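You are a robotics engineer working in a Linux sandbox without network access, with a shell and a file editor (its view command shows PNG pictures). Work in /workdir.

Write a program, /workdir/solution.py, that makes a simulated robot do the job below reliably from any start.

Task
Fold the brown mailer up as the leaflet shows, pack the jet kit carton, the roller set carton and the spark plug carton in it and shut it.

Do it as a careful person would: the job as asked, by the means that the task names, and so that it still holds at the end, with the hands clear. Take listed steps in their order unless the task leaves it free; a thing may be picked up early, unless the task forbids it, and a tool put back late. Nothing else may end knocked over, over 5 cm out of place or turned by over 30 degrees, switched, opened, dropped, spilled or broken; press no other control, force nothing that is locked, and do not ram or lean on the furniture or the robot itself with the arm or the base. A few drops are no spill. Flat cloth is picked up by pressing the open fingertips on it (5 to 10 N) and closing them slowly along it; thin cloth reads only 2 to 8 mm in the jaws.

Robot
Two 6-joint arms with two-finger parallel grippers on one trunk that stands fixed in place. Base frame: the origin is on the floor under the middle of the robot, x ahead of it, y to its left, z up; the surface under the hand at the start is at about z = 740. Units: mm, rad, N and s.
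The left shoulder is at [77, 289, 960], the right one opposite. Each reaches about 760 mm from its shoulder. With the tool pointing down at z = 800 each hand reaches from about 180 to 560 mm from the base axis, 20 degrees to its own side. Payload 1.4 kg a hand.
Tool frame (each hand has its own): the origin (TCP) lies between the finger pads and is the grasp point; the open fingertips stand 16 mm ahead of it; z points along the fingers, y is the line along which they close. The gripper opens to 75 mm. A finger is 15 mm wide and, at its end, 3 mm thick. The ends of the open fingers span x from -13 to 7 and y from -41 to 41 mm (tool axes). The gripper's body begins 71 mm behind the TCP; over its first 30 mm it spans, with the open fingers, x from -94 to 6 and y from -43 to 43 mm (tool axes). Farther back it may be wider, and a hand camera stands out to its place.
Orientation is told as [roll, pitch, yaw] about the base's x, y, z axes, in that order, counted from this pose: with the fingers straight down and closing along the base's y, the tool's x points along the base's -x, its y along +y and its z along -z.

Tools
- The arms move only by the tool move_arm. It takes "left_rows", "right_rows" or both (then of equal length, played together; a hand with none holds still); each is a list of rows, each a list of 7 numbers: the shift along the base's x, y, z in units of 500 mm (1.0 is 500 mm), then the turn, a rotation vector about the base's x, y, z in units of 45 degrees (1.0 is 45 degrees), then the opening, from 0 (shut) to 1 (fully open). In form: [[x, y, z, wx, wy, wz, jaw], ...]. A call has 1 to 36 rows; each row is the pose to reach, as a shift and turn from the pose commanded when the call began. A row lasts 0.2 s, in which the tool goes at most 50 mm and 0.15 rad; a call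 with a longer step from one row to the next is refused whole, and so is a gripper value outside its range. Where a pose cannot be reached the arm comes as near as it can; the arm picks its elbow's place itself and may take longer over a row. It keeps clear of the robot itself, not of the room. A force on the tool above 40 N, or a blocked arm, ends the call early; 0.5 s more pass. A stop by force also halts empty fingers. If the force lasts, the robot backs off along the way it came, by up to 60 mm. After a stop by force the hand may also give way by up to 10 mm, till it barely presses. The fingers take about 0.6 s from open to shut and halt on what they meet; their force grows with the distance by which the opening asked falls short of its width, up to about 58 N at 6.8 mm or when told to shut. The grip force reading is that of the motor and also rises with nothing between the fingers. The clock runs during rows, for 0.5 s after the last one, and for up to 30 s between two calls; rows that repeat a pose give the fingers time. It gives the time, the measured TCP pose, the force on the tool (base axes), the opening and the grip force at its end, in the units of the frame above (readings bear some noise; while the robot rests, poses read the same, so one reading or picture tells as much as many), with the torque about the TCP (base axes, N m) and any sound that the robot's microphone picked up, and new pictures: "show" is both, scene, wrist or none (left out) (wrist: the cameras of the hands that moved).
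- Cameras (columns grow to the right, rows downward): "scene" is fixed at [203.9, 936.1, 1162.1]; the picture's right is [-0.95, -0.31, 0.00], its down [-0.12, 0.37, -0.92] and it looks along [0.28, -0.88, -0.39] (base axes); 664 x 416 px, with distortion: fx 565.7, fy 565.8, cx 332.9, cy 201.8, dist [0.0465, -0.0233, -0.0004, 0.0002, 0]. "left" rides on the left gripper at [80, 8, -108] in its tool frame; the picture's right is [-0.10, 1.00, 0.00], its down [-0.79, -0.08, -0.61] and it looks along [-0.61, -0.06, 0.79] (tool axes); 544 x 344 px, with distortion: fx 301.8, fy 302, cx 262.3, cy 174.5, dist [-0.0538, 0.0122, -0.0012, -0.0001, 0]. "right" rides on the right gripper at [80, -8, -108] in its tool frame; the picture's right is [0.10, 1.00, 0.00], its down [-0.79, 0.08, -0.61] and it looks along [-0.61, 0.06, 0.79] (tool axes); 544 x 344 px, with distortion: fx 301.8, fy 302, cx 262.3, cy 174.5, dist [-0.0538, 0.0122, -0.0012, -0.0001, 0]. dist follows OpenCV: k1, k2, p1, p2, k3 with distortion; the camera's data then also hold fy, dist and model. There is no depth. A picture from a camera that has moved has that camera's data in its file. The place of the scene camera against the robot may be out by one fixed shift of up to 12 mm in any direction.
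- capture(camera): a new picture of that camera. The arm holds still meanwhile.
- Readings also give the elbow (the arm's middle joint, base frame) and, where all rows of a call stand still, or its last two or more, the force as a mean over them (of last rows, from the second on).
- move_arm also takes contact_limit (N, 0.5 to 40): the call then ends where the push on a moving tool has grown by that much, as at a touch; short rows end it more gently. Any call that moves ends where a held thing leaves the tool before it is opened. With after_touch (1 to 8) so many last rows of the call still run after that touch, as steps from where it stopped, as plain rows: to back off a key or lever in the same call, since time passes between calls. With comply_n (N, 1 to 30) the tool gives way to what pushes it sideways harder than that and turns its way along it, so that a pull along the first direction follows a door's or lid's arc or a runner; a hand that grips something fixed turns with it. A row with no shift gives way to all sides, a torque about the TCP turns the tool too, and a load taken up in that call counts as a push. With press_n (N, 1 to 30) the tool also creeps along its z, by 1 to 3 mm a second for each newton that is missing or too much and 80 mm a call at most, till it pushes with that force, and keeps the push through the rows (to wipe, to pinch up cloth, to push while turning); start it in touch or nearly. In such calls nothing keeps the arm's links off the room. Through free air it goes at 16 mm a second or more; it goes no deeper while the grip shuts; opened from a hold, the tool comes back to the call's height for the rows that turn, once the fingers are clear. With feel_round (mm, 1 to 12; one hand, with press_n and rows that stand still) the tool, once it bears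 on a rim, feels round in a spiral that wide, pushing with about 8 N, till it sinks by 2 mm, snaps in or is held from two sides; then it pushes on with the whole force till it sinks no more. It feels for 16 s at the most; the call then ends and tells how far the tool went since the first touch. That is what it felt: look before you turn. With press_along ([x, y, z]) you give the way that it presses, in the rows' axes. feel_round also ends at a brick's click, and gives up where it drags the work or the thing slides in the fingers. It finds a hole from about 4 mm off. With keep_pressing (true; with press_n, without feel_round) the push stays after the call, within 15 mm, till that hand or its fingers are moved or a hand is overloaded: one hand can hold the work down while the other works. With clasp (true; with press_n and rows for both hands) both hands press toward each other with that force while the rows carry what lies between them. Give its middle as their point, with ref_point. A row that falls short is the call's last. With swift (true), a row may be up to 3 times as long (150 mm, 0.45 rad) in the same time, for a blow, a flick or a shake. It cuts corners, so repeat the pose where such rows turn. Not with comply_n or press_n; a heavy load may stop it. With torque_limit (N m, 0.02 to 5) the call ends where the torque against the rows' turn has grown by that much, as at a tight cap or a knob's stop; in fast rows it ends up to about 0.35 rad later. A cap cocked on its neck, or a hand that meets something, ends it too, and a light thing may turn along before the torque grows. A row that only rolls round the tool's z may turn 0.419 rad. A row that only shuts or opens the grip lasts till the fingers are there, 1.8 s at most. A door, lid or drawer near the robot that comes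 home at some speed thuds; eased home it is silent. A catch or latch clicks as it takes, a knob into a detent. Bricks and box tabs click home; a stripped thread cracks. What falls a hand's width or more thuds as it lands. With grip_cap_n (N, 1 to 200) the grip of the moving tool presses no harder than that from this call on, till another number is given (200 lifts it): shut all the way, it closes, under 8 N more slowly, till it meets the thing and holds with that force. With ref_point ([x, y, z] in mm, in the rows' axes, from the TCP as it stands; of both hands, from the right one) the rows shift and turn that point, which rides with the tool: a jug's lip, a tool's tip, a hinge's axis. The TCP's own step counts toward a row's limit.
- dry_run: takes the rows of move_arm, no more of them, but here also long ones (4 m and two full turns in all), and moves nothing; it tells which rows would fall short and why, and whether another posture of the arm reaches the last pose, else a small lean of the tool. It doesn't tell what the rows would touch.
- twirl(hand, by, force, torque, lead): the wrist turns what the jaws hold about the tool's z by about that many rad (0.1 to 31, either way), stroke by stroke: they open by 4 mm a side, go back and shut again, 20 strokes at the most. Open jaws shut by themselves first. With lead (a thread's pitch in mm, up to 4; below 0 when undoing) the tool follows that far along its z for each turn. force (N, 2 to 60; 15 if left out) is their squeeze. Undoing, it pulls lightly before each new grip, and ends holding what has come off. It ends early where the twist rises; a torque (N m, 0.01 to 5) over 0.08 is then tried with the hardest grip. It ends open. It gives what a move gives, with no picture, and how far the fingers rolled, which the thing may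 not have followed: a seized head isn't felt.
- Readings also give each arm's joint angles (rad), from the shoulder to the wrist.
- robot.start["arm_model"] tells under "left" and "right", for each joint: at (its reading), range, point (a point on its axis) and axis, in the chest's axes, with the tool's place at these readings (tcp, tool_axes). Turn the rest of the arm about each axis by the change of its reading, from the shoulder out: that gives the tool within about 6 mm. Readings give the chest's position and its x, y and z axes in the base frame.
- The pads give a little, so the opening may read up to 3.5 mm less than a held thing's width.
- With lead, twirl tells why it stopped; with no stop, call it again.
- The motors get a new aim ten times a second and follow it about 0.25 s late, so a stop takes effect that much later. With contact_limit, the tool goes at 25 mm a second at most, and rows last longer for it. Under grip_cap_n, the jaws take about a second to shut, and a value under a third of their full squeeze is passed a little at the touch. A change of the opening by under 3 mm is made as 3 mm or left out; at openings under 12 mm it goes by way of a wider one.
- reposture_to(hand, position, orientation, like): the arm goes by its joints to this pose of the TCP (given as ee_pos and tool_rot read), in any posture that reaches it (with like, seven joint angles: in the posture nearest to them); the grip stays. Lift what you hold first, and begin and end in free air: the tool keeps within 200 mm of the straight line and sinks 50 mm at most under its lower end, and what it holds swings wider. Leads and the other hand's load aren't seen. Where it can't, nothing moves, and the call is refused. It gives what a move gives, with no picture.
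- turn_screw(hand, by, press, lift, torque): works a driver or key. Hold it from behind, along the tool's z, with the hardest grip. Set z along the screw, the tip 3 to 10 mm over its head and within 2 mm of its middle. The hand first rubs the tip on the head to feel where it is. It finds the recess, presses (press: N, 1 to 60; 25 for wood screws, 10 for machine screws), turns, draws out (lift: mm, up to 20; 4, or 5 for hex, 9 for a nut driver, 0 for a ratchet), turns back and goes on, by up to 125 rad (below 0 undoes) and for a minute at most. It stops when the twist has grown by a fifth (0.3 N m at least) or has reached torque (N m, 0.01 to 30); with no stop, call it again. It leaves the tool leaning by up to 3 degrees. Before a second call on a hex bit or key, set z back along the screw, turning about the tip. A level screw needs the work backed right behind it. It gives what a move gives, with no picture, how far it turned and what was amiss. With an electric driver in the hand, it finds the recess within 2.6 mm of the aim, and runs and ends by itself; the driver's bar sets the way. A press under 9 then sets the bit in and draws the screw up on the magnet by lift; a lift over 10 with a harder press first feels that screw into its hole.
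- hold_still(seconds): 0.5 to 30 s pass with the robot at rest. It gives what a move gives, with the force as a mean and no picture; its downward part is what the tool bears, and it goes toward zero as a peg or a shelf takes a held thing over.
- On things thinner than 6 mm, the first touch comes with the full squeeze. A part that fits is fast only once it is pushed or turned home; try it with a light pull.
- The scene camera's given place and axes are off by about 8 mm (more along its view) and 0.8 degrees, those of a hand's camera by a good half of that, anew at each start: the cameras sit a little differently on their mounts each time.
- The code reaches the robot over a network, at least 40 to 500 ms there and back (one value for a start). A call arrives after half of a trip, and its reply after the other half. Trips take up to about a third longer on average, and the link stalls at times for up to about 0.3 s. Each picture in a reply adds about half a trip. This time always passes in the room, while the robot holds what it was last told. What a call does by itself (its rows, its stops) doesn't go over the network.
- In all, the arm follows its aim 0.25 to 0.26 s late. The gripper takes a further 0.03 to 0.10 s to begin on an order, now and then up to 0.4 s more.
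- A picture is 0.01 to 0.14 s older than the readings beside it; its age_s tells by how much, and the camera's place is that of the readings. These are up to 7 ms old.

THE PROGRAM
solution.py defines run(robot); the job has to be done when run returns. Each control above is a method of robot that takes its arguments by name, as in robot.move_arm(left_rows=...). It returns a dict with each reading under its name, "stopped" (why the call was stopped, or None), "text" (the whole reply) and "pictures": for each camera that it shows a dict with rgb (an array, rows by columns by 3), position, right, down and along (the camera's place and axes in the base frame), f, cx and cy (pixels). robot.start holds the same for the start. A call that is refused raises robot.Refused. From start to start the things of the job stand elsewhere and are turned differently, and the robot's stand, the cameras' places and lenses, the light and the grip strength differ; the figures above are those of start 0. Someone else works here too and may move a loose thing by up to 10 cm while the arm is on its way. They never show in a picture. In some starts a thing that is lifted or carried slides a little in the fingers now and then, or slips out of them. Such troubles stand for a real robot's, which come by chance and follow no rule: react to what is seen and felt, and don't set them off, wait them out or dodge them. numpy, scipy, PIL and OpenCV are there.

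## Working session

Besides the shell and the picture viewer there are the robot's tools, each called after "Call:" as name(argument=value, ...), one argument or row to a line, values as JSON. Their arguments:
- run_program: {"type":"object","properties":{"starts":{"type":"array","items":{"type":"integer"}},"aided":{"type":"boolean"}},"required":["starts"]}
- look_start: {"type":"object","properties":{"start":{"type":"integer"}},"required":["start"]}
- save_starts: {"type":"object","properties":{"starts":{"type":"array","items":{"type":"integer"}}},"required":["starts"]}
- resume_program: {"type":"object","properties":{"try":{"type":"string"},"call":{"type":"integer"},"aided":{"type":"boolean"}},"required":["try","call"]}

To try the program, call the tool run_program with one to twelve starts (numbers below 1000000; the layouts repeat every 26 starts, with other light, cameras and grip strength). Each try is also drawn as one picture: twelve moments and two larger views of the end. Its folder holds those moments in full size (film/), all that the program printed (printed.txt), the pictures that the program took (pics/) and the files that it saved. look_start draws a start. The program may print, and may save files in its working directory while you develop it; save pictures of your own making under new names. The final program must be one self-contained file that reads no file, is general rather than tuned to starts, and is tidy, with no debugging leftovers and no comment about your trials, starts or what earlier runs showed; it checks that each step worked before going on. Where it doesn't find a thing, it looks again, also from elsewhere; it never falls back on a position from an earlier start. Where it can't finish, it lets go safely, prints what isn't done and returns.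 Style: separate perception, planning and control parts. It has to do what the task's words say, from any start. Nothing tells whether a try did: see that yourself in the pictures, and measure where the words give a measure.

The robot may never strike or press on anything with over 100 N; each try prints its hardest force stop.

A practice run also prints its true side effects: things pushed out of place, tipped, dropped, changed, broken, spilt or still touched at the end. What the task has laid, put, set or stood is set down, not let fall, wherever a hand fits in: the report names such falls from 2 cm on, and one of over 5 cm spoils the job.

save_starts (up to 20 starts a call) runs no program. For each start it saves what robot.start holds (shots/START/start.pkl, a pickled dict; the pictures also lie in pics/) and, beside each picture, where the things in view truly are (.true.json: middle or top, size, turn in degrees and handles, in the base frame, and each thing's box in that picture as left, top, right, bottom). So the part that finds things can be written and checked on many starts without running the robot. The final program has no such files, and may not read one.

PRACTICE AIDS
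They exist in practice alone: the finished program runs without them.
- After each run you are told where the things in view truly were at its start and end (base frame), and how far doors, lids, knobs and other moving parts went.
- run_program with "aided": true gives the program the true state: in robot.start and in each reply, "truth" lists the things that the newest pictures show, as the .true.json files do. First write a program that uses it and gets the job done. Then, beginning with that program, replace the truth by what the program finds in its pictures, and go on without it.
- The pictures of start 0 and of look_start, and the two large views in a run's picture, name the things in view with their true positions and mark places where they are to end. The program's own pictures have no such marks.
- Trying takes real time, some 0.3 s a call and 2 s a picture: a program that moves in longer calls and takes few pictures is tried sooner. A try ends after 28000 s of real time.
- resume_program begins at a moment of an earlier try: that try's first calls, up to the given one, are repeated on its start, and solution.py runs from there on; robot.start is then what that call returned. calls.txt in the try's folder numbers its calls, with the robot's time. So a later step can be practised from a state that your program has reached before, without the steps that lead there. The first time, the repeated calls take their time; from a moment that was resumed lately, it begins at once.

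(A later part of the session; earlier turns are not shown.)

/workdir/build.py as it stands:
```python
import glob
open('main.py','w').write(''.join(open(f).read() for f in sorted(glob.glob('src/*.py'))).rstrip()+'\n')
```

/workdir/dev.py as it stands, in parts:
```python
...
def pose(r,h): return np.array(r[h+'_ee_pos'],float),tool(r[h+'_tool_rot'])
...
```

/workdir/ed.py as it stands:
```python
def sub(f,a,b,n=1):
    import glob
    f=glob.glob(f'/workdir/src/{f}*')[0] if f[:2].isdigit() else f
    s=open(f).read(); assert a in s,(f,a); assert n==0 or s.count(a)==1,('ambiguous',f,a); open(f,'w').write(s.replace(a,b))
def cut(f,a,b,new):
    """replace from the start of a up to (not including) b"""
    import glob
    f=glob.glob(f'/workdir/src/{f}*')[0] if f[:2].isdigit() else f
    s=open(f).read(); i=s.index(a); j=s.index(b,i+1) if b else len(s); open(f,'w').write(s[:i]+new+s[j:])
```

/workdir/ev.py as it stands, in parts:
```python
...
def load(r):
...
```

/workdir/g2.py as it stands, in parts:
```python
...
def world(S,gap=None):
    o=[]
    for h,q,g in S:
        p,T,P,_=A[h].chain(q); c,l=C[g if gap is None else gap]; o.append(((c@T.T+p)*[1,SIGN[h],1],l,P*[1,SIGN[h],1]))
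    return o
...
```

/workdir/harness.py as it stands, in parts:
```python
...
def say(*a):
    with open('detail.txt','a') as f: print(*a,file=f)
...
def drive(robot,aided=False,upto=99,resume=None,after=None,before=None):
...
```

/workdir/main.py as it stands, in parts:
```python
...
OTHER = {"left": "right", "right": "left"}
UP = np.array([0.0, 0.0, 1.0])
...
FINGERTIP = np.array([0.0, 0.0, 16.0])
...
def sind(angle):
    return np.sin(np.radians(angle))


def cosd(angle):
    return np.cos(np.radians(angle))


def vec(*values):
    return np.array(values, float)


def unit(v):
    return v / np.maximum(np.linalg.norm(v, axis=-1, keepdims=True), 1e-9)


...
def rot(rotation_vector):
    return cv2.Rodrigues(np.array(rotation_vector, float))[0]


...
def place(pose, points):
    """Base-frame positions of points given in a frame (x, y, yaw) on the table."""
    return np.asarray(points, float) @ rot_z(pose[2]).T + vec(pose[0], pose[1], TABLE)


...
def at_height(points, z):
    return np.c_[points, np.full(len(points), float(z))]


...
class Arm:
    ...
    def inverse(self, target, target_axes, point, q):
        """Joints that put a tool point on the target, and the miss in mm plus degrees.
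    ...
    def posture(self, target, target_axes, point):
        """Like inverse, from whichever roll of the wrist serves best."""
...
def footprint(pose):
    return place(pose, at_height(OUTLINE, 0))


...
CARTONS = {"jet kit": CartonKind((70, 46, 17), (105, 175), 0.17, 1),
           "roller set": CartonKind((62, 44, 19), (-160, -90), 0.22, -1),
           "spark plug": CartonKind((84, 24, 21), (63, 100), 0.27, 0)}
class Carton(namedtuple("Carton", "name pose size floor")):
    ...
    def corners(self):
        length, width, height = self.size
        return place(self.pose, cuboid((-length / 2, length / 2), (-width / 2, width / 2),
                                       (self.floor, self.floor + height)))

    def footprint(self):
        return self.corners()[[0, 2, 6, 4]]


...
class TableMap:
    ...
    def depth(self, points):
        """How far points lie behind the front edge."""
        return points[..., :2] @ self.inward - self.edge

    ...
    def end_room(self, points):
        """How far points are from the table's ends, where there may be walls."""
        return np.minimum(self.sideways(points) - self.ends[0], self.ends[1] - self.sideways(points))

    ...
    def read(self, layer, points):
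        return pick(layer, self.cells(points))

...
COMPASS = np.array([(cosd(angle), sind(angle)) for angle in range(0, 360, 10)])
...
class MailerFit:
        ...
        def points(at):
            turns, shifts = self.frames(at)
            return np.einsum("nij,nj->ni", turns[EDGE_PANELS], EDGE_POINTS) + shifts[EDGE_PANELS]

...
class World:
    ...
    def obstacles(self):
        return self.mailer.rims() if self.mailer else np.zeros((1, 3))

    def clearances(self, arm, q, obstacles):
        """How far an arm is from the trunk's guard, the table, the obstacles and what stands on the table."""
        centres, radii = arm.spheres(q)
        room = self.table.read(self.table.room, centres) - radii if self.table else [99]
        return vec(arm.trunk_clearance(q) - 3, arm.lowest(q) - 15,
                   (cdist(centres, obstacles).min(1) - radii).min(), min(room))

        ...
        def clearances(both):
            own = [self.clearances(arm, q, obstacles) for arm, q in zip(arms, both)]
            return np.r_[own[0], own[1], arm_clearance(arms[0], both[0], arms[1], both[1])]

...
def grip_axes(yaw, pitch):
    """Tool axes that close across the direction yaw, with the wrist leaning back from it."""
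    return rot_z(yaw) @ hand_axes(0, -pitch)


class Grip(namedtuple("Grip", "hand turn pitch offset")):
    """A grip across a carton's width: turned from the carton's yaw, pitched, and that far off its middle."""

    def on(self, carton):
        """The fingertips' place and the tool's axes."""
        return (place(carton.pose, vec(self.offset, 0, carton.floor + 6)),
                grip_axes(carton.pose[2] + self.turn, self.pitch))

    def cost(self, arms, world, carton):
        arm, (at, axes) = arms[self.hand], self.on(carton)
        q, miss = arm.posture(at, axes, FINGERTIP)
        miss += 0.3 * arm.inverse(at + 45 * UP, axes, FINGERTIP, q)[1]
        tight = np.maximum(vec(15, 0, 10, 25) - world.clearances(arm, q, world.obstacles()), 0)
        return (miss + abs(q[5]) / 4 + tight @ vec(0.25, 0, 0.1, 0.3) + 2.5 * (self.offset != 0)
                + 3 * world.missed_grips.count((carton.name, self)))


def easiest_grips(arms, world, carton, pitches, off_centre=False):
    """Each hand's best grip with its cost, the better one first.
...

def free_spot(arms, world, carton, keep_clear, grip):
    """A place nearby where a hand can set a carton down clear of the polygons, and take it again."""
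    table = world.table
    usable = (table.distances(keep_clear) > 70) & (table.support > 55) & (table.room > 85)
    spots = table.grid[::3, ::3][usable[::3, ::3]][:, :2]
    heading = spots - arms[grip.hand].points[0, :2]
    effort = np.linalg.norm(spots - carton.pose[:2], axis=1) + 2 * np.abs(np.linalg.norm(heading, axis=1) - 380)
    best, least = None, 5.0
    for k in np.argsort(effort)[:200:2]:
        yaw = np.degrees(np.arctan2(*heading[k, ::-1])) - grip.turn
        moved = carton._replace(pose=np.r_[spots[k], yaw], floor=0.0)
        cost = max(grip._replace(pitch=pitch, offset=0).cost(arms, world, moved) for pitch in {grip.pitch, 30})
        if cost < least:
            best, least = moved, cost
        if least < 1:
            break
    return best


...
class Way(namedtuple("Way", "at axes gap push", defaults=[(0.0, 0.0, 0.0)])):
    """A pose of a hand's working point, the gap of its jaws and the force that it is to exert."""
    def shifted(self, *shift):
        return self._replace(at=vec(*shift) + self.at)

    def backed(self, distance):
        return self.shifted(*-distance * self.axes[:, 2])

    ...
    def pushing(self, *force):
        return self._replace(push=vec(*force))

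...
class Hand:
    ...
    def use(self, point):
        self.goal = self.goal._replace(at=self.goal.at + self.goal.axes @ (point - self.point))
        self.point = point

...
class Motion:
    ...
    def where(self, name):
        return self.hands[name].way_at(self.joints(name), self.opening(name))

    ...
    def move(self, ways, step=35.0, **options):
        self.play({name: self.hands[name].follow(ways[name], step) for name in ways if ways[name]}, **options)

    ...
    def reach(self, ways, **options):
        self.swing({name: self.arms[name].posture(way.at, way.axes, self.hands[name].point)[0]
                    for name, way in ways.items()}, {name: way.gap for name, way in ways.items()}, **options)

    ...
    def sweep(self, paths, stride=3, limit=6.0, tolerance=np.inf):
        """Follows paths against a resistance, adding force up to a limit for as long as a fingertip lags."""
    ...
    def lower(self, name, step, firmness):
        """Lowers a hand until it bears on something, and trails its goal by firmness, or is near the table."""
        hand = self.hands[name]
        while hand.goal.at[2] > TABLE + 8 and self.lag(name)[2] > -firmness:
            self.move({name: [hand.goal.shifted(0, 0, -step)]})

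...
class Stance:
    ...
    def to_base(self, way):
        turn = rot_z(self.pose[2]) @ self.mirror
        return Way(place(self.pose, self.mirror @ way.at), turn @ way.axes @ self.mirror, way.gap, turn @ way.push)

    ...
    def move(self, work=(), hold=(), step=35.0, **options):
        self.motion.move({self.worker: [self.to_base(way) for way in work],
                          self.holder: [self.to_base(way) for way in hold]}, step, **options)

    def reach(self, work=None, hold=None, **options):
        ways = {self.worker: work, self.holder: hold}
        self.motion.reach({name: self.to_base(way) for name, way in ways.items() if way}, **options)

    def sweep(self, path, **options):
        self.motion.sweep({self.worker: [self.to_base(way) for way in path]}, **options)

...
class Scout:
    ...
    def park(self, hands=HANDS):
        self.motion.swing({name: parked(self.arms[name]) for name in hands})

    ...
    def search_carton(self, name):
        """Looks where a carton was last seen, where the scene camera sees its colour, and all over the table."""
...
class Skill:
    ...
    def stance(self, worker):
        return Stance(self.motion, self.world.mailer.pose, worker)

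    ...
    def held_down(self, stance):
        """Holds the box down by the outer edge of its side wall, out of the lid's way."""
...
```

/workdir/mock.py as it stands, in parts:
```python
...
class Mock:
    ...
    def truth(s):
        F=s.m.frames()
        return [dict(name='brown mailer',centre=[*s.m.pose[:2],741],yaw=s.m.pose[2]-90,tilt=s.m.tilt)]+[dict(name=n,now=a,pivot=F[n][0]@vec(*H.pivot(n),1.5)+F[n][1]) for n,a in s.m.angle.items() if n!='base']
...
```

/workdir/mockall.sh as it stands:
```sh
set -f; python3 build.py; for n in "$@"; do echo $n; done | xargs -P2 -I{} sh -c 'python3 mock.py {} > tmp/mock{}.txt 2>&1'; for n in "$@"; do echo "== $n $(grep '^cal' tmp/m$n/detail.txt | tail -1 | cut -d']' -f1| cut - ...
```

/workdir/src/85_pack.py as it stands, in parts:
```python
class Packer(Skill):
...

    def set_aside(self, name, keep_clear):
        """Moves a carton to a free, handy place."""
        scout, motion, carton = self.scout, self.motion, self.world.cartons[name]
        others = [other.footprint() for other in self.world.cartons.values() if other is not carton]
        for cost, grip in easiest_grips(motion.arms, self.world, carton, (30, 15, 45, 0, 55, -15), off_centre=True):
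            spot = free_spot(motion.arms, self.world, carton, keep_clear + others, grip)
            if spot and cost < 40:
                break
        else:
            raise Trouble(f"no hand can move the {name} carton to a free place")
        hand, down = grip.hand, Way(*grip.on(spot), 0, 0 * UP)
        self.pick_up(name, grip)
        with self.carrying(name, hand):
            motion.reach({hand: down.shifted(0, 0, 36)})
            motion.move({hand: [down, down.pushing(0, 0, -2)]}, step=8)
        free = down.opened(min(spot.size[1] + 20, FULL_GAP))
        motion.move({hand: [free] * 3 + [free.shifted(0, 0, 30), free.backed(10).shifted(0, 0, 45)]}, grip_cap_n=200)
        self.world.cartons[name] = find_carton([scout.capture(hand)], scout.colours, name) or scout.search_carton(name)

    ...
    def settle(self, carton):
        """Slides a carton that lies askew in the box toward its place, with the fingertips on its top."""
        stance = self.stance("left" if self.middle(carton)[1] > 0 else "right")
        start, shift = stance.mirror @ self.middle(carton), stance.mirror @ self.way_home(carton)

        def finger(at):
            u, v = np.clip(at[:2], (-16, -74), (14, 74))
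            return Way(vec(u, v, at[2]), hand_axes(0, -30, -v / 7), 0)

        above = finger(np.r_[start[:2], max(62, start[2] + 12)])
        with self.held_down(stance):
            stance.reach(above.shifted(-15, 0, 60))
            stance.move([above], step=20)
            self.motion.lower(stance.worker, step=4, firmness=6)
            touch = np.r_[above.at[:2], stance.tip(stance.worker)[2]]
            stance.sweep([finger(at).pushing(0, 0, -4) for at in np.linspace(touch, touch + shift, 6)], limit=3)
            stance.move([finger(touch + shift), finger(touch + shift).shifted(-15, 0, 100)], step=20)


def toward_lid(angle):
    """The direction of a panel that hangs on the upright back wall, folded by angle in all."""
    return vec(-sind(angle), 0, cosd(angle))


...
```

```bash
cd /workdir && cat ed.py && cat > tmp/e.py <<'E'
from ed import *
sub('50','''class Grip(namedtuple("Grip", "hand turn pitch offset")):''','''def strain(arm, world, at, axes):
    """How hard it is for the fingertips to come down on a point: about 1 where it is easy."""
    q, miss = arm.posture(at, axes, FINGERTIP)
    miss += 0.3 * arm.inverse(at + 45 * UP, axes, FINGERTIP, q)[1]
    tight = np.maximum(vec(15, 0, 10, 25) - world.clearances(arm, q, world.obstacles()), 0)
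    return miss + abs(q[5]) / 4 + tight @ vec(0.25, 0, 0.1, 0.3) + 2 * max(0, tight[3] - 30)


class Grip(namedtuple("Grip", "hand turn pitch offset")):''')
sub('50','''        arm, (at, axes) = arms[self.hand], self.on(carton)
        q, miss = arm.posture(at, axes, FINGERTIP)
        miss += 0.3 * arm.inverse(at + 45 * UP, axes, FINGERTIP, q)[1]
        tight = np.maximum(vec(15, 0, 10, 25) - world.clearances(arm, q, world.obstacles()), 0)
        return (miss + abs(q[5]) / 4 + tight @ vec(0.25, 0, 0.1, 0.3) + 2.5 * (self.offset != 0)
''','''        return (strain(arms[self.hand], world, *self.on(carton)) + 2.5 * (self.offset != 0)
''')
sub('50','''def free_spot(arms''','''def easiest_pull(arms, world, carton):
    """Hand, tool axes and shift to draw a carton by its top to where it is easier to grip; None if there are none."""
    table, top = world.table, place(carton.pose, carton.size[2] * UP)
    others = [other.corners() for other in world.cartons.values() if other is not carton]
    in_the_way = np.vstack([world.obstacles(), *others])[:, :2]
    best, least = None, 80.0
    for direction in at_height(COMPASS[::3], 0):
        shift = 80 * direction
        moved = carton._replace(pose=carton.pose + shift)
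        if table.read(table.support, top + shift) < 45 or cdist([moved.pose[:2]], in_the_way).min() < 55:
            continue
        cost, grip = easiest_grips(arms, world, moved, (30, 0))[0]
        arm = arms[grip.hand]
        heading = np.degrees(np.arctan2(*(top - arm.points[0])[1::-1]))
        for lean, turn in product((25, 45), (0, -45, 45)):
            axes = rot(np.cross(UP, direction) * np.radians(lean)) @ grip_axes(heading + turn, 0)
            total = cost + max(strain(arm, world, at, axes) for at in (top, top + shift))
            if total < least:
                best, least = (grip.hand, axes, shift), total
    return best


def free_spot(arms''')
sub('50','''    effort = np.linalg.norm(spots - carton.pose[:2], axis=1) + 2 * np.abs(np.linalg.norm(heading, axis=1) - 380)
''','''    effort = (np.linalg.norm(spots - carton.pose[:2], axis=1) + 2 * np.abs(np.linalg.norm(heading, axis=1) - 380))
'''.replace('= (np','= np').replace('380))','380)'))
sub('85','''    def set_aside(self, name, keep_clear):
        """Moves a carton to a free, handy place."""
        scout, motion, carton = self.scout, self.motion, self.world.cartons[name]
        others = [other.footprint() for other in self.world.cartons.values() if other is not carton]
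        for cost, grip in easiest_grips(motion.arms, self.world, carton, (30, 15, 45, 0, 55, -15), off_centre=True):
''','''    def drag(self, hand, path):
        """Comes down on a carton under the start of a level path, and drags it along with the fingertips."""
        motion = self.motion
        motion.reach({hand: path[0].backed(30).shifted(0, 0, 35)})
        motion.move({hand: path[:1]}, step=20)
        motion.lower(hand, step=4, firmness=6)
        path = [way.shifted(0, 0, motion.where(hand).at[2] - way.at[2]) for way in path]
        motion.sweep({hand: [way.pushing(0, 0, -4) for way in path]}, limit=3)
        motion.move({hand: [path[-1], path[-1].backed(30).shifted(0, 0, 75)]}, step=20)

    def draw_out(self, name):
        """Draws a carton away from a wall, or in from afar."""
        carton = self.world.cartons[name]
        pull = easiest_pull(self.motion.arms, self.world, carton)
        if pull:
            hand, axes, shift = pull
            above = place(carton.pose, (carton.size[2] + 14) * UP) - 3 * unit(shift)
            self.scout.park([OTHER[hand]])
            self.motion.hands[hand].use(FINGERTIP)
            self.drag(hand, [Way(at, axes, 0, 0 * UP) for at in np.linspace(above, above + shift, 9)])
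            self.world.cartons[name] = carton._replace(pose=carton.pose + shift)
            self.world.cartons[name] = self.scout.search_carton(name)

    def any_grips(self, name):
        return easiest_grips(self.motion.arms, self.world, self.world.cartons[name], (30, 15, 45, 0, 50, -15), True)

    def set_aside(self, name, keep_clear):
        """Moves a carton to a free, handy place."""
        if self.any_grips(name)[0][0] > 12:
            self.draw_out(name)
        scout, motion, carton = self.scout, self.motion, self.world.cartons[name]
        others = [other.footprint() for other in self.world.cartons.values() if other is not carton]
        for cost, grip in self.any_grips(name):
''')
cut('85','''        above = finger(np.r_[start[:2]''','''

def toward_lid''','''        above = np.r_[start[:2], max(62, start[2] + 12)]
        with self.held_down(stance):
            self.drag(stance.worker, [stance.to_base(finger(at)) for at in np.linspace(above, above + shift, 6)])
''')
sub('90','< 174:','< 176:')
E
PYTHONPATH=. python3 tmp/e.py && python3 build.py && grep -n "def settle" -A22 src/85_pack.py; grep -l "pitch=55\|pitch=45" runs/06[0-9]_*/detail.txt runs/07*/detail.txt | while read f; do echo $f; grep "pitch=55\|pitch=45" $f | cut -c1-120; done
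```

```text
def sub(f,a,b,n=1):
    import glob
    f=glob.glob(f'/workdir/src/{f}*')[0] if f[:2].isdigit() else f
    s=open(f).read(); assert a in s,(f,a); assert n==0 or s.count(a)==1,('ambiguous',f,a); open(f,'w').write(s.replace(a,b))
def cut(f,a,b,new):
    """replace from the start of a up to (not including) b"""
    import glob
    f=glob.glob(f'/workdir/src/{f}*')[0] if f[:2].isdigit() else f
    s=open(f).read(); i=s.index(a); j=s.index(b,i+1) if b else len(s); open(f,'w').write(s[:i]+new+s[j:])
126:    def settle(self, carton):
127-        """Slides a carton that lies askew in the box toward its place, with the fingertips on its top."""
128-        stance = self.stance("left" if self.middle(carton)[1] > 0 else "right")
129-        start, shift = stance.mirror @ self.middle(carton), stance.mirror @ self.way_home(carton)
130-
131-        def finger(at):
132-            u, v = np.clip(at[:2], (-16, -74), (14, 74))
133-            return Way(vec(u, v, at[2]), hand_axes(0, -30, -v / 7), 0)
134-
135-        above = np.r_[start[:2], max(62, start[2] + 12)]
136-        with self.held_down(stance):
137-            self.drag(stance.worker, [stance.to_base(finger(at)) for at in np.linspace(above, above + shift, 6)])
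138-
139-
140-def toward_lid(angle):
141-    """The direction of a panel that hangs on the upright back wall, folded by angle in all."""
142-    return vec(-sind(angle), 0, cosd(angle))
143-
144-
145-class LidCloser(Skill):
146-    """Creases the lid's tuck and wings and shuts the lid."""
147-
148-    LID = 119.5
runs/065_start140/detail.txt
grip jet kit Grip(hand='left', turn=180, pitch=55, offset=np.float64(0.0)) 45.5
runs/065_start180/detail.txt
grip roller set Grip(hand='right', turn=180, pitch=45, offset=np.float64(0.0)) 43.6
runs/066_start161/detail.txt
grip jet kit Grip(hand='right', turn=0, pitch=45, offset=np.float64(0.0)) 45.0
runs/066_start166/detail.txt
grip jet kit Grip(hand='left', turn=180, pitch=55, offset=np.float64(0.0)) 45.4
runs/067_start187/detail.txt
grip jet kit Grip(hand='left', turn=0, pitch=45, offset=np.float64(0.0)) 45.8
runs/067_start192/detail.txt
grip jet kit Grip(hand='left', turn=180, pitch=55, offset=np.float64(0.0)) 45.3
runs/070_start265/detail.txt
grip jet kit Grip(hand='left', turn=0, pitch=45, offset=np.float64(0.0)) 46.1
runs/070_start270/detail.txt
grip jet kit Grip(hand='left', turn=180, pitch=55, offset=np.float64(0.0)) 45.3
runs/071_start243/detail.txt
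grip spark plug Grip(hand='left', turn=180, pitch=45, offset=np.float64(0.0)) 23.5
```

```bash
cd /workdir && sed -i 's/(30, 15, 45, 0, 50, -15)/(30, 15, 45, 0, 55, -15)/' src/85_pack.py && python3 build.py && for r in 065_start140 066_start166 067_start192 070_start270; do grep -B3 -A1 "pitch=55" runs/$r/detail.txt | grep "^ >" | cut -c1-150; done; cat > t33.py <<'E'
"""Monte Carlo: moved cartons -> grip cost, pull"""
from tools import *
import harness as H, glob
from builtins import print
part=int(sys.argv[1]); seen={}
for f in sorted(glob.glob('runs/06[5-9]*/states.pkl')+glob.glob('runs/07*/states.pkl')):
    S=pickle.load(open(f,'rb'))
    if len(S)>10: seen[int(f.split('start')[1].split('/')[0])%26]=f
rng=np.random.default_rng(0)
for n,f in sorted(seen.items())[part::2]:
    S=pickle.load(open(f,'rb')); out=[]; j0=pickle.loads(S[0]['job']); j=pickle.loads(S[9]['job']); w=j.world; t=w.table; arms=j.motion.arms
    first=[j0.packer.any_grips(nm)[0][0] for nm in CARTONS]; tot=0; t0=time.time()
    for nm in CARTONS:
        c=w.cartons[nm]
        for a in range(0,360,60):
            m=c._replace(pose=c.pose+vec(80*cosd(a),80*sind(a),rng.uniform(-15,15)))
            if t.read(t.room,m.footprint()).min()<5 or t.depth(m.footprint()).min()<0: continue
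            w.cartons[nm]=m; tot+=1; cost=j.packer.any_grips(nm)[0][0]
            if cost>12:
                t1=time.time(); p=easiest_pull(arms,w,m); t1=time.time()-t1
                if p:
                    h,ax,sh=p; top=place(m.pose,m.size[2]*UP); q,miss=arms[h].posture(top,ax,FINGERTIP); cl=w.clearances(arms[h],q,w.obstacles())
                    w.cartons[nm]=m._replace(pose=m.pose+sh)
                    out.append('   %s %s room %.0f cost %.0f -> %.0f; pull %s miss %.0f trunk %.0f room %.0f (%.0fs)'%(nm[:3],m.pose.round(),t.read(t.room,top),cost,j.packer.any_grips(nm)[0][0],sh[:2].round(),miss,cl[0],cl[3],t1))
                else: out.append('   %s %s cost %.0f NO PULL'%(nm[:3],m.pose.round(),cost))
        w.cartons[nm]=c
    print('L',n,f[5:18],np.round(first),len(out),'of',tot); [print(o) for o in out]
E
sed -i '2a import time' t33.py; (python3 t33.py 0 > tmp/mc0.txt 2>&1 &  python3 t33.py 1 > tmp/mc1.txt 2>&1; wait); cat tmp/mc0.txt tmp/mc1.txt | cut -c1-130
```

```text
L 0 071_start234/ [0. 0. 0.] 0 of 18
L 2 070_start340/ [0. 0. 2.] 0 of 16
L 4 071_start238/ [0. 0. 0.] 1 of 18
   rol [ 478. -444.  173.] room 36 cost 33 -> 0; pull [ 0. 80.] miss 0 trunk 204 room 6 (1s)
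L 6 071_start240/ [0. 0. 0.] 0 of 18
L 8 071_start242/ [0. 0. 0.] 0 of 18
L 10 070_start270/ [ 2.  0. 20.] 2 of 12
   spa [ 103. -429.   29.] cost 165 NO PULL
   spa [ -17. -498.   17.] cost 38 NO PULL
L 12 071_start246/ [0. 0. 0.] 0 of 18
L 14 070_start326/ [0. 0. 1.] 1 of 18
   spa [ 386. -488.  173.] room 37 cost 28 -> 0; pull [ 0. 80.] miss 0 trunk 126 room 7 (1s)
L 16 071_start302/ [0. 0. 0.] 0 of 18
L 18 067_start200/ [0. 0. 0.] 0 of 18
L 20 067_start202/ [1. 0. 0.] 0 of 18
L 22 070_start334/ [0. 0. 0.] 0 of 18
L 24 070_start336/ [1. 0. 2.] 1 of 16
   spa [ 206. -240.   69.] room 355 cost 15 -> 0; pull [ 69. -40.] miss 0 trunk 31 room 179 (1s)
L 1 071_start235/ [0. 1. 1.] 1 of 18
   spa [ 297. -458.  174.] room 46 cost 35 -> 1; pull [40. 69.] miss 0 trunk 86 room 13 (0s)
L 3 070_start237/ [0. 0. 2.] 1 of 18
   spa [ 207. -358.   99.] room 270 cost 34 -> 0; pull [ 69. -40.] miss 0 trunk 30 room 157 (2s)
L 5 070_start265/ [6. 0. 5.] 1 of 16
   spa [  99. -390.  166.] cost 171 NO PULL
L 7 071_start241/ [0. 0. 0.] 0 of 18
L 9 071_start243/ [0. 0. 3.] 0 of 17
L 11 070_start245/ [0. 0. 3.] 0 of 17
L 13 071_start247/ [0. 0. 0.] 0 of 17
L 15 071_start249/ [0. 0. 0.] 0 of 17
L 17 070_start251/ [0. 0. 0.] 0 of 18
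L 19 071_start305/ [0. 1. 0.] 0 of 18
L 21 067_start203/ [0. 0. 0.] 0 of 17
L 23 070_start283/ [4. 0. 0.] 2 of 15
   jet [ 46. 429. 172.] cost 147 NO PULL
   jet [126. 429. 158.] room 223 cost 118 -> 2; pull [40. 69.] miss 0 trunk 11 room 98 (2s)
L 25 067_start207/ [0. 0. 0.] 0 of 18
```

```bash
cd /workdir && sed -i 's/ + 2 \* max(0, tight\[3\] - 30)/ + 4 * max(0, tight[3] - 20)/' src/50_plan.py && sed -i 's/if self.any_grips(name)\[0\]\[0\] > 12:/if self.any_grips(name)[0][0] > 25:/' src/85_pack.py && python3 build.py && cat > tmp/sol_pull.py <<'E'
"""dev only: slides cartons to the table's end, to practise drawing them out again"""
import sys; sys.path.insert(0,"/workdir")
from harness import *
def after(job):
    w=job.world; t=w.table; mo=job.motion; arm=mo.arms['right']
    def true(name):
        x=mo.robot.truth.get(name+' carton'); return (x['centre'],x['yaw'],x['tilt']) if x else ''
    for name in sorted(('roller set','spark plug'),key=lambda n:w.cartons[n].pose[1]):
        c=w.cartons[name]; top=M.place(c.pose,(c.size[2]+14)*M.UP); away=M.vec(-t.inward[1],t.inward[0],0)
        d=t.end_room(c.footprint()).min()-8
        axes=M.rot(np.cross(M.UP,away)*np.radians(30))@M.grip_axes(-15,0)
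        job.scout.park(); mo.hands['right'].use(M.FINGERTIP)
        job.packer.drag('right',[M.Way(at,axes,0,0*M.UP) for at in np.linspace(top,top-d*away,3*int(d/30+1))])
        w.cartons[name]=c._replace(pose=c.pose-d*away); w.cartons[name]=c=job.scout.search_carton(name)
        say('AT WALL',name,'went %.0f'%d,c.pose,true(name),'room %.0f'%t.end_room(c.pose),'cost %.0f'%job.packer.any_grips(name)[0][0])
        job.packer.draw_out(name); c=w.cartons[name]
        say('DRAWN',c.pose,true(name),'room %.0f'%t.end_room(c.pose),'cost %.0f'%job.packer.any_grips(name)[0][0])
def run(robot): drive(robot,aided=False,upto=1,after=after)
E
sed -n 1,12p mock.py | cut -c1-200; grep -n "import\|run(" mock.py | tail -5 | cut -c1-200; cat tmp/sol_logged.py
```

```text
"""kinematics-only stand-in that draws a flat blank and the cartons, fakes the folds and checks clearances: python3 mock.py START [UPTO]"""
import sys,pickle,os,json,copy
sys.path.insert(0,'/workdir')
import harness as H
from main import *
import main as M; del print
from scipy.spatial import ConvexHull,cKDTree
_S={}
def handpts(gap,h):
    k=(round(gap/5)*5,h)
    if k not in _S:
        cy=8*SIGN[h]; out=[]; rg=np.random.default_rng(0)
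2:import sys,pickle,os,json,copy
4:import harness as H
5:from main import *
6:import main as M; del print
7:from scipy.spatial import ConvexHull,cKDTree
import sys; sys.path.insert(0,"/workdir")
from harness import *
def run(robot): drive(robot,aided=False)
```

```bash
cd /workdir && tail -5 mock.py | cut -c1-250; SKIP='crease_front_ear\|views_from' sh mockall.sh 1 10 && python3 -m pyflakes main.py 2>/dev/null; cp tmp/sol_pull.py solution.py
```

```text
    m=Mock(n); os.makedirs(f'tmp/m{n}',exist_ok=True); os.chdir(f'tmp/m{n}'); os.system('rm -f *')
    H.drive(m,aided=True,upto=int(sys.argv[2]) if len(sys.argv)>2 else 99); os.system('rm -f *.pkl')
    by={}
    for (w,what),d in m.warn.items(): by.setdefault(w,[]).append(f'{what} {d}')
    for w,x in by.items(): print(' ',w,'; '.join(x))
== 1 [384.9  -0.    0.  g5 ALL DONE
== 10 [395.3 -97.    6.6 g5 ALL DONE slide_blank:1832 arms 12 turn_back_wall:1970 l ik -5 turn_back_wall:1971 l ik -3 turn_back_wall:1974 l ik -3 crease_wing:2337 l ik -11; r ik -6 crease_wing:2338 l ik -13 crease_wing:2341 l ik -13 crease_wing:2342 l ik -4 crease_wing:2335 r ik -12
```

Call:
run_program(
  starts=[235,238,326,242],
  aided=true,
)

```text
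start 235: the program ran to its end; ended at 185 s after 122 calls; force stops 0; side effects: none; picture: runs/072_start235/film.png
truly, at the start (base frame, mm): brown mailer middle [381.0, 19.0, 741.0], turned -68.0 degrees; jet kit carton middle [373.0, 427.0, 748.0], turned 38.0 degrees; brown mailer inside top [385.0, 20.0, 743.0], turned -68.0 degrees; roller set carton middle [454.0, -273.0, 749.0], turned -180.0 degrees; spark plug carton middle [317.0, -219.0, 750.0], turned -152.0 degrees; brown mailer left outer wall middle [329.0, 148.0, 741.0], turned to 0.0 degrees (shut 90.0, open 0.0); brown mailer left wall top middle [314.0, 185.0, 741.0], turned to 0.0 degrees (shut 90.0, open 0.0); brown mailer left back ear middle [423.0, 173.0, 741.0], turned to 0.0 degrees (shut 90.0, open 0.0); brown mailer left inner wall middle [299.0, 222.0, 741.0], turned to 0.0 degrees (shut 90.0, open 0.0); brown mailer left front ear middle [244.0, 101.0, 741.0], turned to -0.0 degrees (shut 90.0, open 0.0); brown mailer right front ear middle [340.0, -136.0, 741.0], turned to -0.0 degrees (shut 90.0, open 0.0); brown mailer left lid wing middle [517.0, 202.0, 741.0], turned to 0.0 degrees (shut 90.0, open 0.0); brown mailer back wall middle [472.0, 56.0, 741.0], turned to -0.0 degrees (shut 90.0, open 0.0); brown mailer front wall middle [291.0, -18.0, 741.0], turned to 0.0 degrees (shut 90.0, open 0.0); brown mailer right outer wall middle [434.0, -111.0, 741.0], turned to 0.0 degrees (shut 90.0, open 0.0); brown mailer right wall top middle [449.0, -148.0, 741.0], turned to 0.0 degrees (shut 90.0, open 0.0)
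truly, at the end (base frame, mm): brown mailer middle [381.0, 19.0, 741.0], turned -68.0 degrees; jet kit carton middle [373.0, 427.0, 748.0], turned 38.0 degrees; brown mailer inside top [385.0, 20.0, 743.0], turned -68.0 degrees; roller set carton middle [450.0, -396.0, 749.0], turned 175.0 degrees; spark plug carton middle [319.0, -386.0, 750.0], turned -133.0 degrees; brown mailer left inner wall middle [299.0, 222.0, 741.0], turned to 0.0 degrees (shut 90.0, open 0.0); brown mailer left wall top middle [314.0, 185.0, 741.0], turned to 0.0 degrees (shut 90.0, open 0.0); brown mailer right inner wall middle [463.0, -184.0, 741.0], turned to 0.0 degrees (shut 90.0, open 0.0); brown mailer right front ear middle [340.0, -136.0, 741.0], turned to -0.0 degrees (shut 90.0, open 0.0); brown mailer left outer wall middle [329.0, 148.0, 741.0], turned to 0.0 degrees (shut 90.0, open 0.0); brown mailer right wall top middle [449.0, -148.0, 741.0], turned to 0.0 degrees (shut 90.0, open 0.0); brown mailer left back ear middle [423.0, 173.0, 741.0], turned to 0.0 degrees (shut 90.0, open 0.0); brown mailer right outer wall middle [434.0, -111.0, 741.0], turned to 0.0 degrees (shut 90.0, open 0.0); brown mailer left front ear middle [244.0, 101.0, 741.0], turned to -0.0 degrees (shut 90.0, open 0.0); brown mailer left lid wing middle [517.0, 202.0, 741.0], turned to 0.0 degrees (shut 90.0, open 0.0); brown mailer right back ear middle [519.0, -63.0, 741.0], turned to 0.0 degrees (shut 90.0, open 0.0)
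truly, parts that move: brown mailer left outer wall turns from 90 (shut) to 0 (open) degrees: 0 at the start, 0 to 0 on the way, 0 at the end; brown mailer left wall top turns from 90 (shut) to 0 (open) degrees: 0 at the start, 0 to 0 on the way, 0 at the end; brown mailer left back ear turns from 90 (shut) to 0 (open) degrees: 0 at the start, 0 to 0 on the way, 0 at the end; brown mailer left inner wall turns from 90 (shut) to 0 (open) degrees: 0 at the start, 0 to 0 on the way, 0 at the end; brown mailer left front ear turns from 90 (shut) to 0 (open) degrees: -0 at the start, -0 to -0 on the way, -0 at the end; brown mailer right front ear turns from 90 (shut) to 0 (open) degrees: -0 at the start, -0 to -0 on the way, -0 at the end; brown mailer left lid wing turns from 90 (shut) to 0 (open) degrees: 0 at the start, 0 to 0 on the way, 0 at the end; brown mailer back wall turns from 90 (shut) to 0 (open) degrees: -0 at the start, -0 to -0 on the way, -0 at the end
ALL DONE
t None calls 122 cpu 21 MB 162

start 238: the program ran to its end; ended at 230 s after 128 calls; force stops 0; side effects: none; picture: runs/072_start238/film.png
truly, at the start (base frame, mm): brown mailer middle [417.0, 199.0, 741.0], turned -98.0 degrees; jet kit carton middle [346.0, 499.0, 748.0], turned -97.0 degrees; brown mailer inside top [421.0, 199.0, 743.0], turned -98.0 degrees; roller set carton middle [513.0, -182.0, 749.0], turned -138.0 degrees; spark plug carton middle [356.0, -268.0, 750.0], turned 0.0 degrees; brown mailer front wall middle [321.0, 213.0, 741.0], turned to 0.0 degrees (shut 90.0, open 0.0); brown mailer left front ear middle [339.0, 339.0, 741.0], turned to -0.0 degrees (shut 90.0, open 0.0); brown mailer right front ear middle [304.0, 86.0, 741.0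], turned to -0.0 degrees (shut 90.0, open 0.0); brown mailer left outer wall middle [437.0, 338.0, 741.0], turned to 0.0 degrees (shut 90.0, open 0.0); brown mailer left wall top middle [442.0, 377.0, 741.0], turned to 0.0 degrees (shut 90.0, open 0.0); brown mailer right outer wall middle [398.0, 61.0, 741.0], turned to 0.0 degrees (shut 90.0, open 0.0); brown mailer back wall middle [515.0, 186.0, 741.0], turned to -0.0 degrees (shut 90.0, open 0.0); brown mailer left inner wall middle [448.0, 416.0, 741.0], turned to 0.0 degrees (shut 90.0, open 0.0); brown mailer right wall top middle [392.0, 21.0, 741.0], turned to 0.0 degrees (shut 90.0, open 0.0); brown mailer left back ear middle [531.0, 312.0, 741.0], turned to 0.0 degrees (shut 90.0, open 0.0); brown mailer right back ear middle [495.0, 60.0, 741.0], turned to 0.0 degrees (shut 90.0, open 0.0)
truly, at the end (base frame, mm): brown mailer middle [417.0, 199.0, 741.0], turned -98.0 degrees; jet kit carton middle [346.0, 499.0, 748.0], turned -97.0 degrees; brown mailer inside top [421.0, 199.0, 743.0], turned -98.0 degrees; roller set carton middle [486.0, -314.0, 749.0], turned -126.0 degrees; spark plug carton middle [375.0, -390.0, 750.0], turned 27.0 degrees; brown mailer left front ear middle [339.0, 339.0, 741.0], turned to -0.0 degrees (shut 90.0, open 0.0); brown mailer front wall middle [321.0, 213.0, 741.0], turned to 0.0 degrees (shut 90.0, open 0.0); brown mailer left outer wall middle [437.0, 338.0, 741.0], turned to 0.0 degrees (shut 90.0, open 0.0); brown mailer left wall top middle [442.0, 377.0, 741.0], turned to 0.0 degrees (shut 90.0, open 0.0); brown mailer left inner wall middle [448.0, 416.0, 741.0], turned to 0.0 degrees (shut 90.0, open 0.0); brown mailer right front ear middle [304.0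, 86.0, 741.0], turned to -0.0 degrees (shut 90.0, open 0.0); brown mailer left back ear middle [531.0, 312.0, 741.0], turned to 0.0 degrees (shut 90.0, open 0.0); brown mailer back wall middle [515.0, 186.0, 741.0], turned to -0.0 degrees (shut 90.0, open 0.0); brown mailer right inner wall middle [387.0, -18.0, 741.0], turned to 0.0 degrees (shut 90.0, open 0.0); brown mailer right outer wall middle [398.0, 61.0, 741.0], turned to 0.0 degrees (shut 90.0, open 0.0); brown mailer right wall top middle [392.0, 21.0, 741.0], turned to 0.0 degrees (shut 90.0, open 0.0)
truly, parts that move: brown mailer front wall turns from 90 (shut) to 0 (open) degrees: 0 at the start, 0 to 0 on the way, 0 at the end; brown mailer left front ear turns from 90 (shut) to 0 (open) degrees: -0 at the start, -0 to -0 on the way, -0 at the end; brown mailer right front ear turns from 90 (shut) to 0 (open) degrees: -0 at the start, -0 to -0 on the way, -0 at the end; brown mailer left outer wall turns from 90 (shut) to 0 (open) degrees: 0 at the start, 0 to 0 on the way, 0 at the end; brown mailer left wall top turns from 90 (shut) to 0 (open) degrees: 0 at the start, 0 to 0 on the way, 0 at the end; brown mailer right outer wall turns from 90 (shut) to 0 (open) degrees: 0 at the start, 0 to 0 on the way, 0 at the end; brown mailer back wall turns from 90 (shut) to 0 (open) degrees: -0 at the start, -0 to -0 on the way, -0 at the end; brown mailer left inner wall turns from 90 (shut) to 0 (open) degrees: 0 at the start, 0 to 0 on the way, 0 at the end
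ALL DONE
t None calls 128 cpu 23 MB 164

start 326: the program ran to its end; ended at 218 s after 127 calls; force stops 0; side effects: none; picture: runs/072_start326/film.png
truly, at the start (base frame, mm): brown mailer middle [302.0, 62.0, 741.0], turned -115.0 degrees; jet kit carton middle [305.0, 448.0, 748.0], turned -37.0 degrees; brown mailer inside top [306.0, 60.0, 743.0], turned -115.0 degrees; roller set carton middle [411.0, -316.0, 749.0], turned -15.0 degrees; spark plug carton middle [271.0, -278.0, 750.0], turned 59.0 degrees; brown mailer left outer wall middle [362.0, 188.0, 741.0], turned to 0.0 degrees (shut 90.0, open 0.0); brown mailer right back ear middle [334.0, -95.0, 741.0], turned to 0.0 degrees (shut 90.0, open 0.0); brown mailer left wall top middle [379.0, 224.0, 741.0], turned to 0.0 degrees (shut 90.0, open 0.0); brown mailer right wall top middle [225.0, -101.0, 741.0], turned to 0.0 degrees (shut 90.0, open 0.0); brown mailer right outer wall middle [242.0, -65.0, 741.0], turned to 0.0 degrees (shut 90.0, open 0.0); brown mailer left back ear middle [444.0, 135.0, 741.0], turned to 0.0 degrees (shut 90.0, open 0.0); brown mailer left inner wall middle [396.0, 259.0, 741.0], turned to 0.0 degrees (shut 90.0, open 0.0); brown mailer left front ear middle [270.0, 218.0, 741.0], turned to -0.0 degrees (shut 90.0, open 0.0); brown mailer right inner wall middle [208.0, -136.0, 741.0], turned to 0.0 degrees (shut 90.0, open 0.0); brown mailer right lid wing middle [426.0, -130.0, 741.0], turned to 0.0 degrees (shut 90.0, open 0.0); brown mailer back wall middle [391.0, 19.0, 741.0], turned to -0.0 degrees (shut 90.0, open 0.0)
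truly, at the end (base frame, mm): brown mailer middle [302.0, 62.0, 741.0], turned -115.0 degrees; jet kit carton middle [305.0, 448.0, 748.0], turned -37.0 degrees; brown mailer inside top [306.0, 60.0, 743.0], turned -115.0 degrees; roller set carton middle [398.0, -420.0, 749.0], turned -46.0 degrees; spark plug carton middle [300.0, -412.0, 750.0], turned 60.0 degrees; brown mailer left front ear middle [270.0, 218.0, 741.0], turned to -0.0 degrees (shut 90.0, open 0.0); brown mailer left inner wall middle [396.0, 259.0, 741.0], turned to 0.0 degrees (shut 90.0, open 0.0); brown mailer left wall top middle [379.0, 224.0, 741.0], turned to 0.0 degrees (shut 90.0, open 0.0); brown mailer left outer wall middle [362.0, 188.0, 741.0], turned to 0.0 degrees (shut 90.0, open 0.0); brown mailer front wall middle [214.0, 104.0, 741.0], turned to 0.0 degrees (shut 90.0, open 0.0); brown mailer right inner wall middle [208.0, -136.0, 741.0], turned to 0.0 degrees (shut 90.0, open 0.0); brown mailer left back ear middle [444.0, 135.0, 741.0], turned to 0.0 degrees (shut 90.0, open 0.0); brown mailer right lid wing middle [426.0, -130.0, 741.0], turned to 0.0 degrees (shut 90.0, open 0.0); brown mailer right back ear middle [334.0, -95.0, 741.0], turned to 0.0 degrees (shut 90.0, open 0.0); brown mailer right wall top middle [225.0, -101.0, 741.0], turned to 0.0 degrees (shut 90.0, open 0.0); brown mailer right outer wall middle [242.0, -65.0, 741.0], turned to 0.0 degrees (shut 90.0, open 0.0)
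truly, parts that move: brown mailer left outer wall turns from 90 (shut) to 0 (open) degrees: 0 at the start, 0 to 0 on the way, 0 at the end; brown mailer right back ear turns from 90 (shut) to 0 (open) degrees: 0 at the start, 0 to 0 on the way, 0 at the end; brown mailer left wall top turns from 90 (shut) to 0 (open) degrees: 0 at the start, 0 to 0 on the way, 0 at the end; brown mailer right wall top turns from 90 (shut) to 0 (open) degrees: 0 at the start, 0 to 0 on the way, 0 at the end; brown mailer right outer wall turns from 90 (shut) to 0 (open) degrees: 0 at the start, 0 to 0 on the way, 0 at the end; brown mailer left back ear turns from 90 (shut) to 0 (open) degrees: 0 at the start, 0 to 0 on the way, 0 at the end; brown mailer left inner wall turns from 90 (shut) to 0 (open) degrees: 0 at the start, 0 to 0 on the way, 0 at the end; brown mailer left front ear turns from 90 (shut) to 0 (open) degrees: -0 at the start, -0 to -0 on the way, -0 at the end
ALL DONE
t None calls 127 cpu 24 MB 165

start 242: the program ran to its end; ended at 186 s after 123 calls; force stops 0; side effects: none; picture: runs/072_start242/film.png
truly, at the start (base frame, mm): brown mailer middle [392.0, -59.0, 741.0], turned -117.0 degrees; jet kit carton middle [432.0, 313.0, 748.0], turned -168.0 degrees; brown mailer inside top [395.0, -61.0, 743.0], turned -117.0 degrees; roller set carton middle [492.0, -377.0, 749.0], turned -78.0 degrees; spark plug carton middle [314.0, -368.0, 750.0], turned -36.0 degrees; brown mailer front wall middle [304.0, -15.0, 741.0], turned to 0.0 degrees (shut 90.0, open 0.0); brown mailer left front ear middle [363.0, 99.0, 741.0], turned to -0.0 degrees (shut 90.0, open 0.0); brown mailer right inner wall middle [292.0, -254.0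, 741.0], turned to 0.0 degrees (shut 90.0, open 0.0); brown mailer right wall top middle [310.0, -219.0, 741.0], turned to 0.0 degrees (shut 90.0, open 0.0); brown mailer right back ear middle [420.0, -217.0, 741.0], turned to 0.0 degrees (shut 90.0, open 0.0); brown mailer right outer wall middle [328.0, -184.0, 741.0], turned to 0.0 degrees (shut 90.0, open 0.0); brown mailer right front ear middle [248.0, -129.0, 741.0], turned to -0.0 degrees (shut 90.0, open 0.0); brown mailer left outer wall middle [455.0, 66.0, 741.0], turned to 0.0 degrees (shut 90.0, open 0.0); brown mailer right lid wing middle [511.0, -253.0, 741.0], turned to 0.0 degrees (shut 90.0, open 0.0); brown mailer left wall top middle [473.0, 101.0, 741.0], turned to 0.0 degrees (shut 90.0, open 0.0); brown mailer left inner wall middle [491.0, 136.0, 741.0], turned to 0.0 degrees (shut 90.0, open 0.0)
truly, at the end (base frame, mm): brown mailer middle [392.0, -59.0, 741.0], turned -117.0 degrees; jet kit carton middle [432.0, 313.0, 748.0], turned -168.0 degrees; brown mailer inside top [395.0, -61.0, 743.0], turned -117.0 degrees; roller set carton middle [474.0, -537.0, 749.0], turned -78.0 degrees; spark plug carton middle [314.0, -555.0, 752.0], turned -37.0 degrees; brown mailer right inner wall middle [292.0, -254.0, 741.0], turned to 0.0 degrees (shut 90.0, open 0.0); brown mailer right wall top middle [310.0, -219.0, 741.0], turned to 0.0 degrees (shut 90.0, open 0.0); brown mailer left front ear middle [363.0, 99.0, 741.0], turned to -0.0 degrees (shut 90.0, open 0.0); brown mailer right back ear middle [420.0, -217.0, 741.0], turned to 0.0 degrees (shut 90.0, open 0.0); brown mailer right lid wing middle [511.0, -253.0, 741.0], turned to 0.0 degrees (shut 90.0, open 0.0); brown mailer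 right outer wall middle [328.0, -184.0, 741.0], turned to 0.0 degrees (shut 90.0, open 0.0); brown mailer left inner wall middle [491.0, 136.0, 741.0], turned to 0.0 degrees (shut 90.0, open 0.0); brown mailer left wall top middle [473.0, 101.0, 741.0], turned to 0.0 degrees (shut 90.0, open 0.0); brown mailer left outer wall middle [455.0, 66.0, 741.0], turned to 0.0 degrees (shut 90.0, open 0.0); brown mailer front wall middle [304.0, -15.0, 741.0], turned to 0.0 degrees (shut 90.0, open 0.0); brown mailer right front ear middle [248.0, -129.0, 741.0], turned to -0.0 degrees (shut 90.0, open 0.0)
truly, parts that move: brown mailer front wall turns from 90 (shut) to 0 (open) degrees: 0 at the start, 0 to 0 on the way, 0 at the end; brown mailer left front ear turns from 90 (shut) to 0 (open) degrees: -0 at the start, -0 to -0 on the way, -0 at the end; brown mailer right inner wall turns from 90 (shut) to 0 (open) degrees: 0 at the start, 0 to 0 on the way, 0 at the end; brown mailer right wall top turns from 90 (shut) to 0 (open) degrees: 0 at the start, 0 to 0 on the way, 0 at the end; brown mailer right back ear turns from 90 (shut) to 0 (open) degrees: 0 at the start, 0 to 0 on the way, 0 at the end; brown mailer right outer wall turns from 90 (shut) to 0 (open) degrees: 0 at the start, 0 to 0 on the way, 0 at the end; brown mailer right front ear turns from 90 (shut) to 0 (open) degrees: -0 at the start, -0 to -0 on the way, -0 at the end; brown mailer left outer wall turns from 90 (shut) to 0 (open) degrees: 0 at the start, 0 to 0 on the way, 0 at the end
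ALL DONE
t None calls 123 cpu 26 MB 164
```

```bash
cd /workdir && cp tmp/v1.py solution.py; for d in runs/072_*; do echo $d; tail -n +3 $d/detail.txt | grep -v "hardest press" | cut -c1-150; done
```

```text
runs/072_start235
AT WALL roller set went 196 [ 452.1 -470.4   -2.9] ([452.0, -472.0, 749.0], 176.0, 0) room 28 cost 146
DRAWN [ 449.1 -394.8   -4.6] ([450.0, -396.0, 749.0], 175.0, 0) room 104 cost 0
AT WALL spark plug went 246 [ 319.9 -461.3   47.2] ([320.0, -464.0, 750.0], -133.0, 0) room 40 cost 36
DRAWN [ 317.9 -384.9   46.8] ([319.0, -386.0, 750.0], -133.0, 0) room 116 cost 2
runs/072_start238
AT WALL spark plug went 198 [ 370.7 -463.2   18.6] ([374.0, -462.0, 750.0], 19.0, 0) room 28 cost 105
DRAWN [ 371.8 -390.8   26.3] ([375.0, -390.0, 750.0], 27.0, 0) room 100 cost 1
AT WALL roller set went 248 [ 526.4 -378.7   54.1] ([527.0, -378.0, 749.0], -127.0, 0) room 99 cost 4
DRAWN [ 484.1 -315.4   53.2] ([486.0, -314.0, 749.0], -126.0, 0) room 166 cost 1
runs/072_start242
AT WALL roller set went 216 [ 478.9 -588.8  102.5] ([476.0, -591.0, 749.0], -78.0, 0) room 47 cost 4
DRAWN [ 475.6 -537.   102.1] ([474.0, -537.0, 749.0], -78.0, 0) room 98 cost 0
AT WALL spark plug went 215 [ 297.3 -582.2  134.6] ([296.0, -584.0, 750.0], -45.0, 0) room 41 cost 12
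DRAWN [ 314.  -553.2  142.6] ([314.0, -555.0, 752.0], -37.0, 90) room 71 cost 5
runs/072_start326
 > 34 calibrate:1665 the right upper arm leant on something, up to 14 N
cal [302.7  61.1 -25.4] [301.9  61.7 -25.5] [17] {'left': 2, 'right': 2}
AT WALL roller set went 179 [ 404.1 -493.6  171.4] ([402.0, -494.0, 749.0], -9.0, 0) room 36 cost 107
DRAWN [ 398.8 -419.5  133.8] ([398.0, -420.0, 749.0], -46.0, 0) room 110 cost 0
AT WALL spark plug went 196 [ 260.6 -475.1   61.1] ([260.0, -476.0, 750.0], 60.0, 0) room 49 cost 4
DRAWN [ 300.5 -409.7   60.2] ([300.0, -412.0, 750.0], 60.0, 0) room 116 cost 0
```

```bash
cd /workdir && grep -H "leant on\|struck\|rammed" runs/06[5-9]_*/detail.txt runs/07*/detail.txt | sed 's/runs\///; s/\/detail.txt: >//' | grep -v 071_start235 | cut -c1-130 | head -40; grep -h "^ >" runs/06[7-9]_*/detail.txt runs/07*/detail.txt | sed 's/^ > [0-9]* //; s/[0-9.]\+/N/g' | cut -c1-110 | sort | uniq -c | sort -rn | head -20
```

```text
065_start140 398 set_aside:2047 the right forearm leant on something, up to 28 N
065_start140 409 withdraw:1471 the right forearm leant on something, up to 9 N
065_start140 410 views_from:1541 the right forearm leant on something, up to 4 N
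065_start140 454 crease_wing:2185 the right forearm leant on something, up to 4 N
066_start161 438 crease_wing:2227 the right forearm leant on something, up to 4 N
066_start166 398 set_aside:2089 the right forearm leant on something, up to 14 N
066_start166 399 set_aside:2089 the right forearm leant on something, up to 18 N
066_start166 402 withdraw:1496 the right forearm leant on something, up to 4 N
066_start166 403 withdraw:1496 the right forearm leant on something, up to 6 N
066_start166 404 withdraw:1496 the right forearm leant on something, up to 4 N
066_start166 405 withdraw:1496 the right forearm leant on something, up to 5 N
066_start166 410 withdraw:1503 the right forearm leant on something, up to 6 N
067_start192 461 crease_wing:2235 the right forearm leant on something, up to 4 N
067_start201 34 calibrate:1618 the right forearm leant on something, up to 6 N
067_start201 36 calibrate:1618 the right forearm leant on something, up to 5 N
067_start205 470 crease_wing:2232 the right forearm leant on something, up to 30 N
067_start205 474 withdraw:1507 the right forearm leant on something, up to 30 N
067_start205 475 views_from:1577 the right forearm leant on something, up to 32 N
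067_start205 497 crease_wing:2232 the right forearm leant on something, up to 41 N
067_start205 501 withdraw:1507 the right forearm leant on something, up to 22 N
067_start205 502 views_from:1577 the right forearm leant on something, up to 24 N
067_start205 528 withdraw:1507 the right forearm leant on something, up to 28 N
067_start205 529 views_from:1577 the right forearm leant on something, up to 30 N
067_start205 548 crease_wing:2232 the right forearm leant on something, up to 38 N
067_start205 552 withdraw:1507 the right forearm leant on something, up to 26 N
070_start265 512 crease_wing:2288 the right forearm leant on something, up to 8 N
070_start270 505 crease_wing:2288 the right forearm leant on something, up to 4 N
070_start326 32 calibrate:1638 the right upper arm leant on something, up to 14 N
070_start326 34 calibrate:1638 the right upper arm leant on something, up to 18 N
070_start334 455 crease_wing:2288 the right forearm leant on something, up to 5 N
071_start234 454 crease_wing:2289 the right forearm leant on something, up to 4 N
072_start326 32 calibrate:1665 the right upper arm leant on something, up to 12 N
072_start326 34 calibrate:1665 the right upper arm leant on something, up to 14 N
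     90 roll_side_wall:N stopped in row N (right hand): the held thing left the tool; the commanded pose is now the me
     72 roll_side_wall:N stopped in row N (left hand): the held thing left the tool; the commanded pose is now the mea
     72 roll_side_wall:N heard: click, click
     24 withdraw:N hardest press of base, trunk or arm so far: N N
     18 grip_front_wall:N hardest press of base, trunk or arm so far: N N
     14 views_from:N hardest press of base, trunk or arm so far: N N
     12 withdraw:N the right forearm leant on something, up to N N
      8 pick_up:N the right forearm leant on something, up to N N
      8 crease_wing:N the right forearm leant on something, up to N N
      7 pick_up:N hardest press of base, trunk or arm so far: N N
      6 slide_box:N hardest press of base, trunk or arm so far: N N
      6 release_front_wall:N hardest press of base, trunk or arm so far: N N
      6 crease_wing:N hardest press of base, trunk or arm so far: N N
      5 views_from:N the right forearm leant on something, up to N N
      5 shut:N stopped in row N (right hand): the held thing left the tool; the commanded pose is now the measured one
      5 pack:N heard: thud
      4 pick_up:N stopped in row N (right hand): the arm was blocked (forearm on something outside); the commanded pos
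      4 lever:N right hand out of reach, : row N (row N: the arm would meet the robot's body; short by N mm and N rad)
      4 calibrate:N the right upper arm leant on something, up to N N
      3 park:N hardest press of base, trunk or arm so far: N N
```

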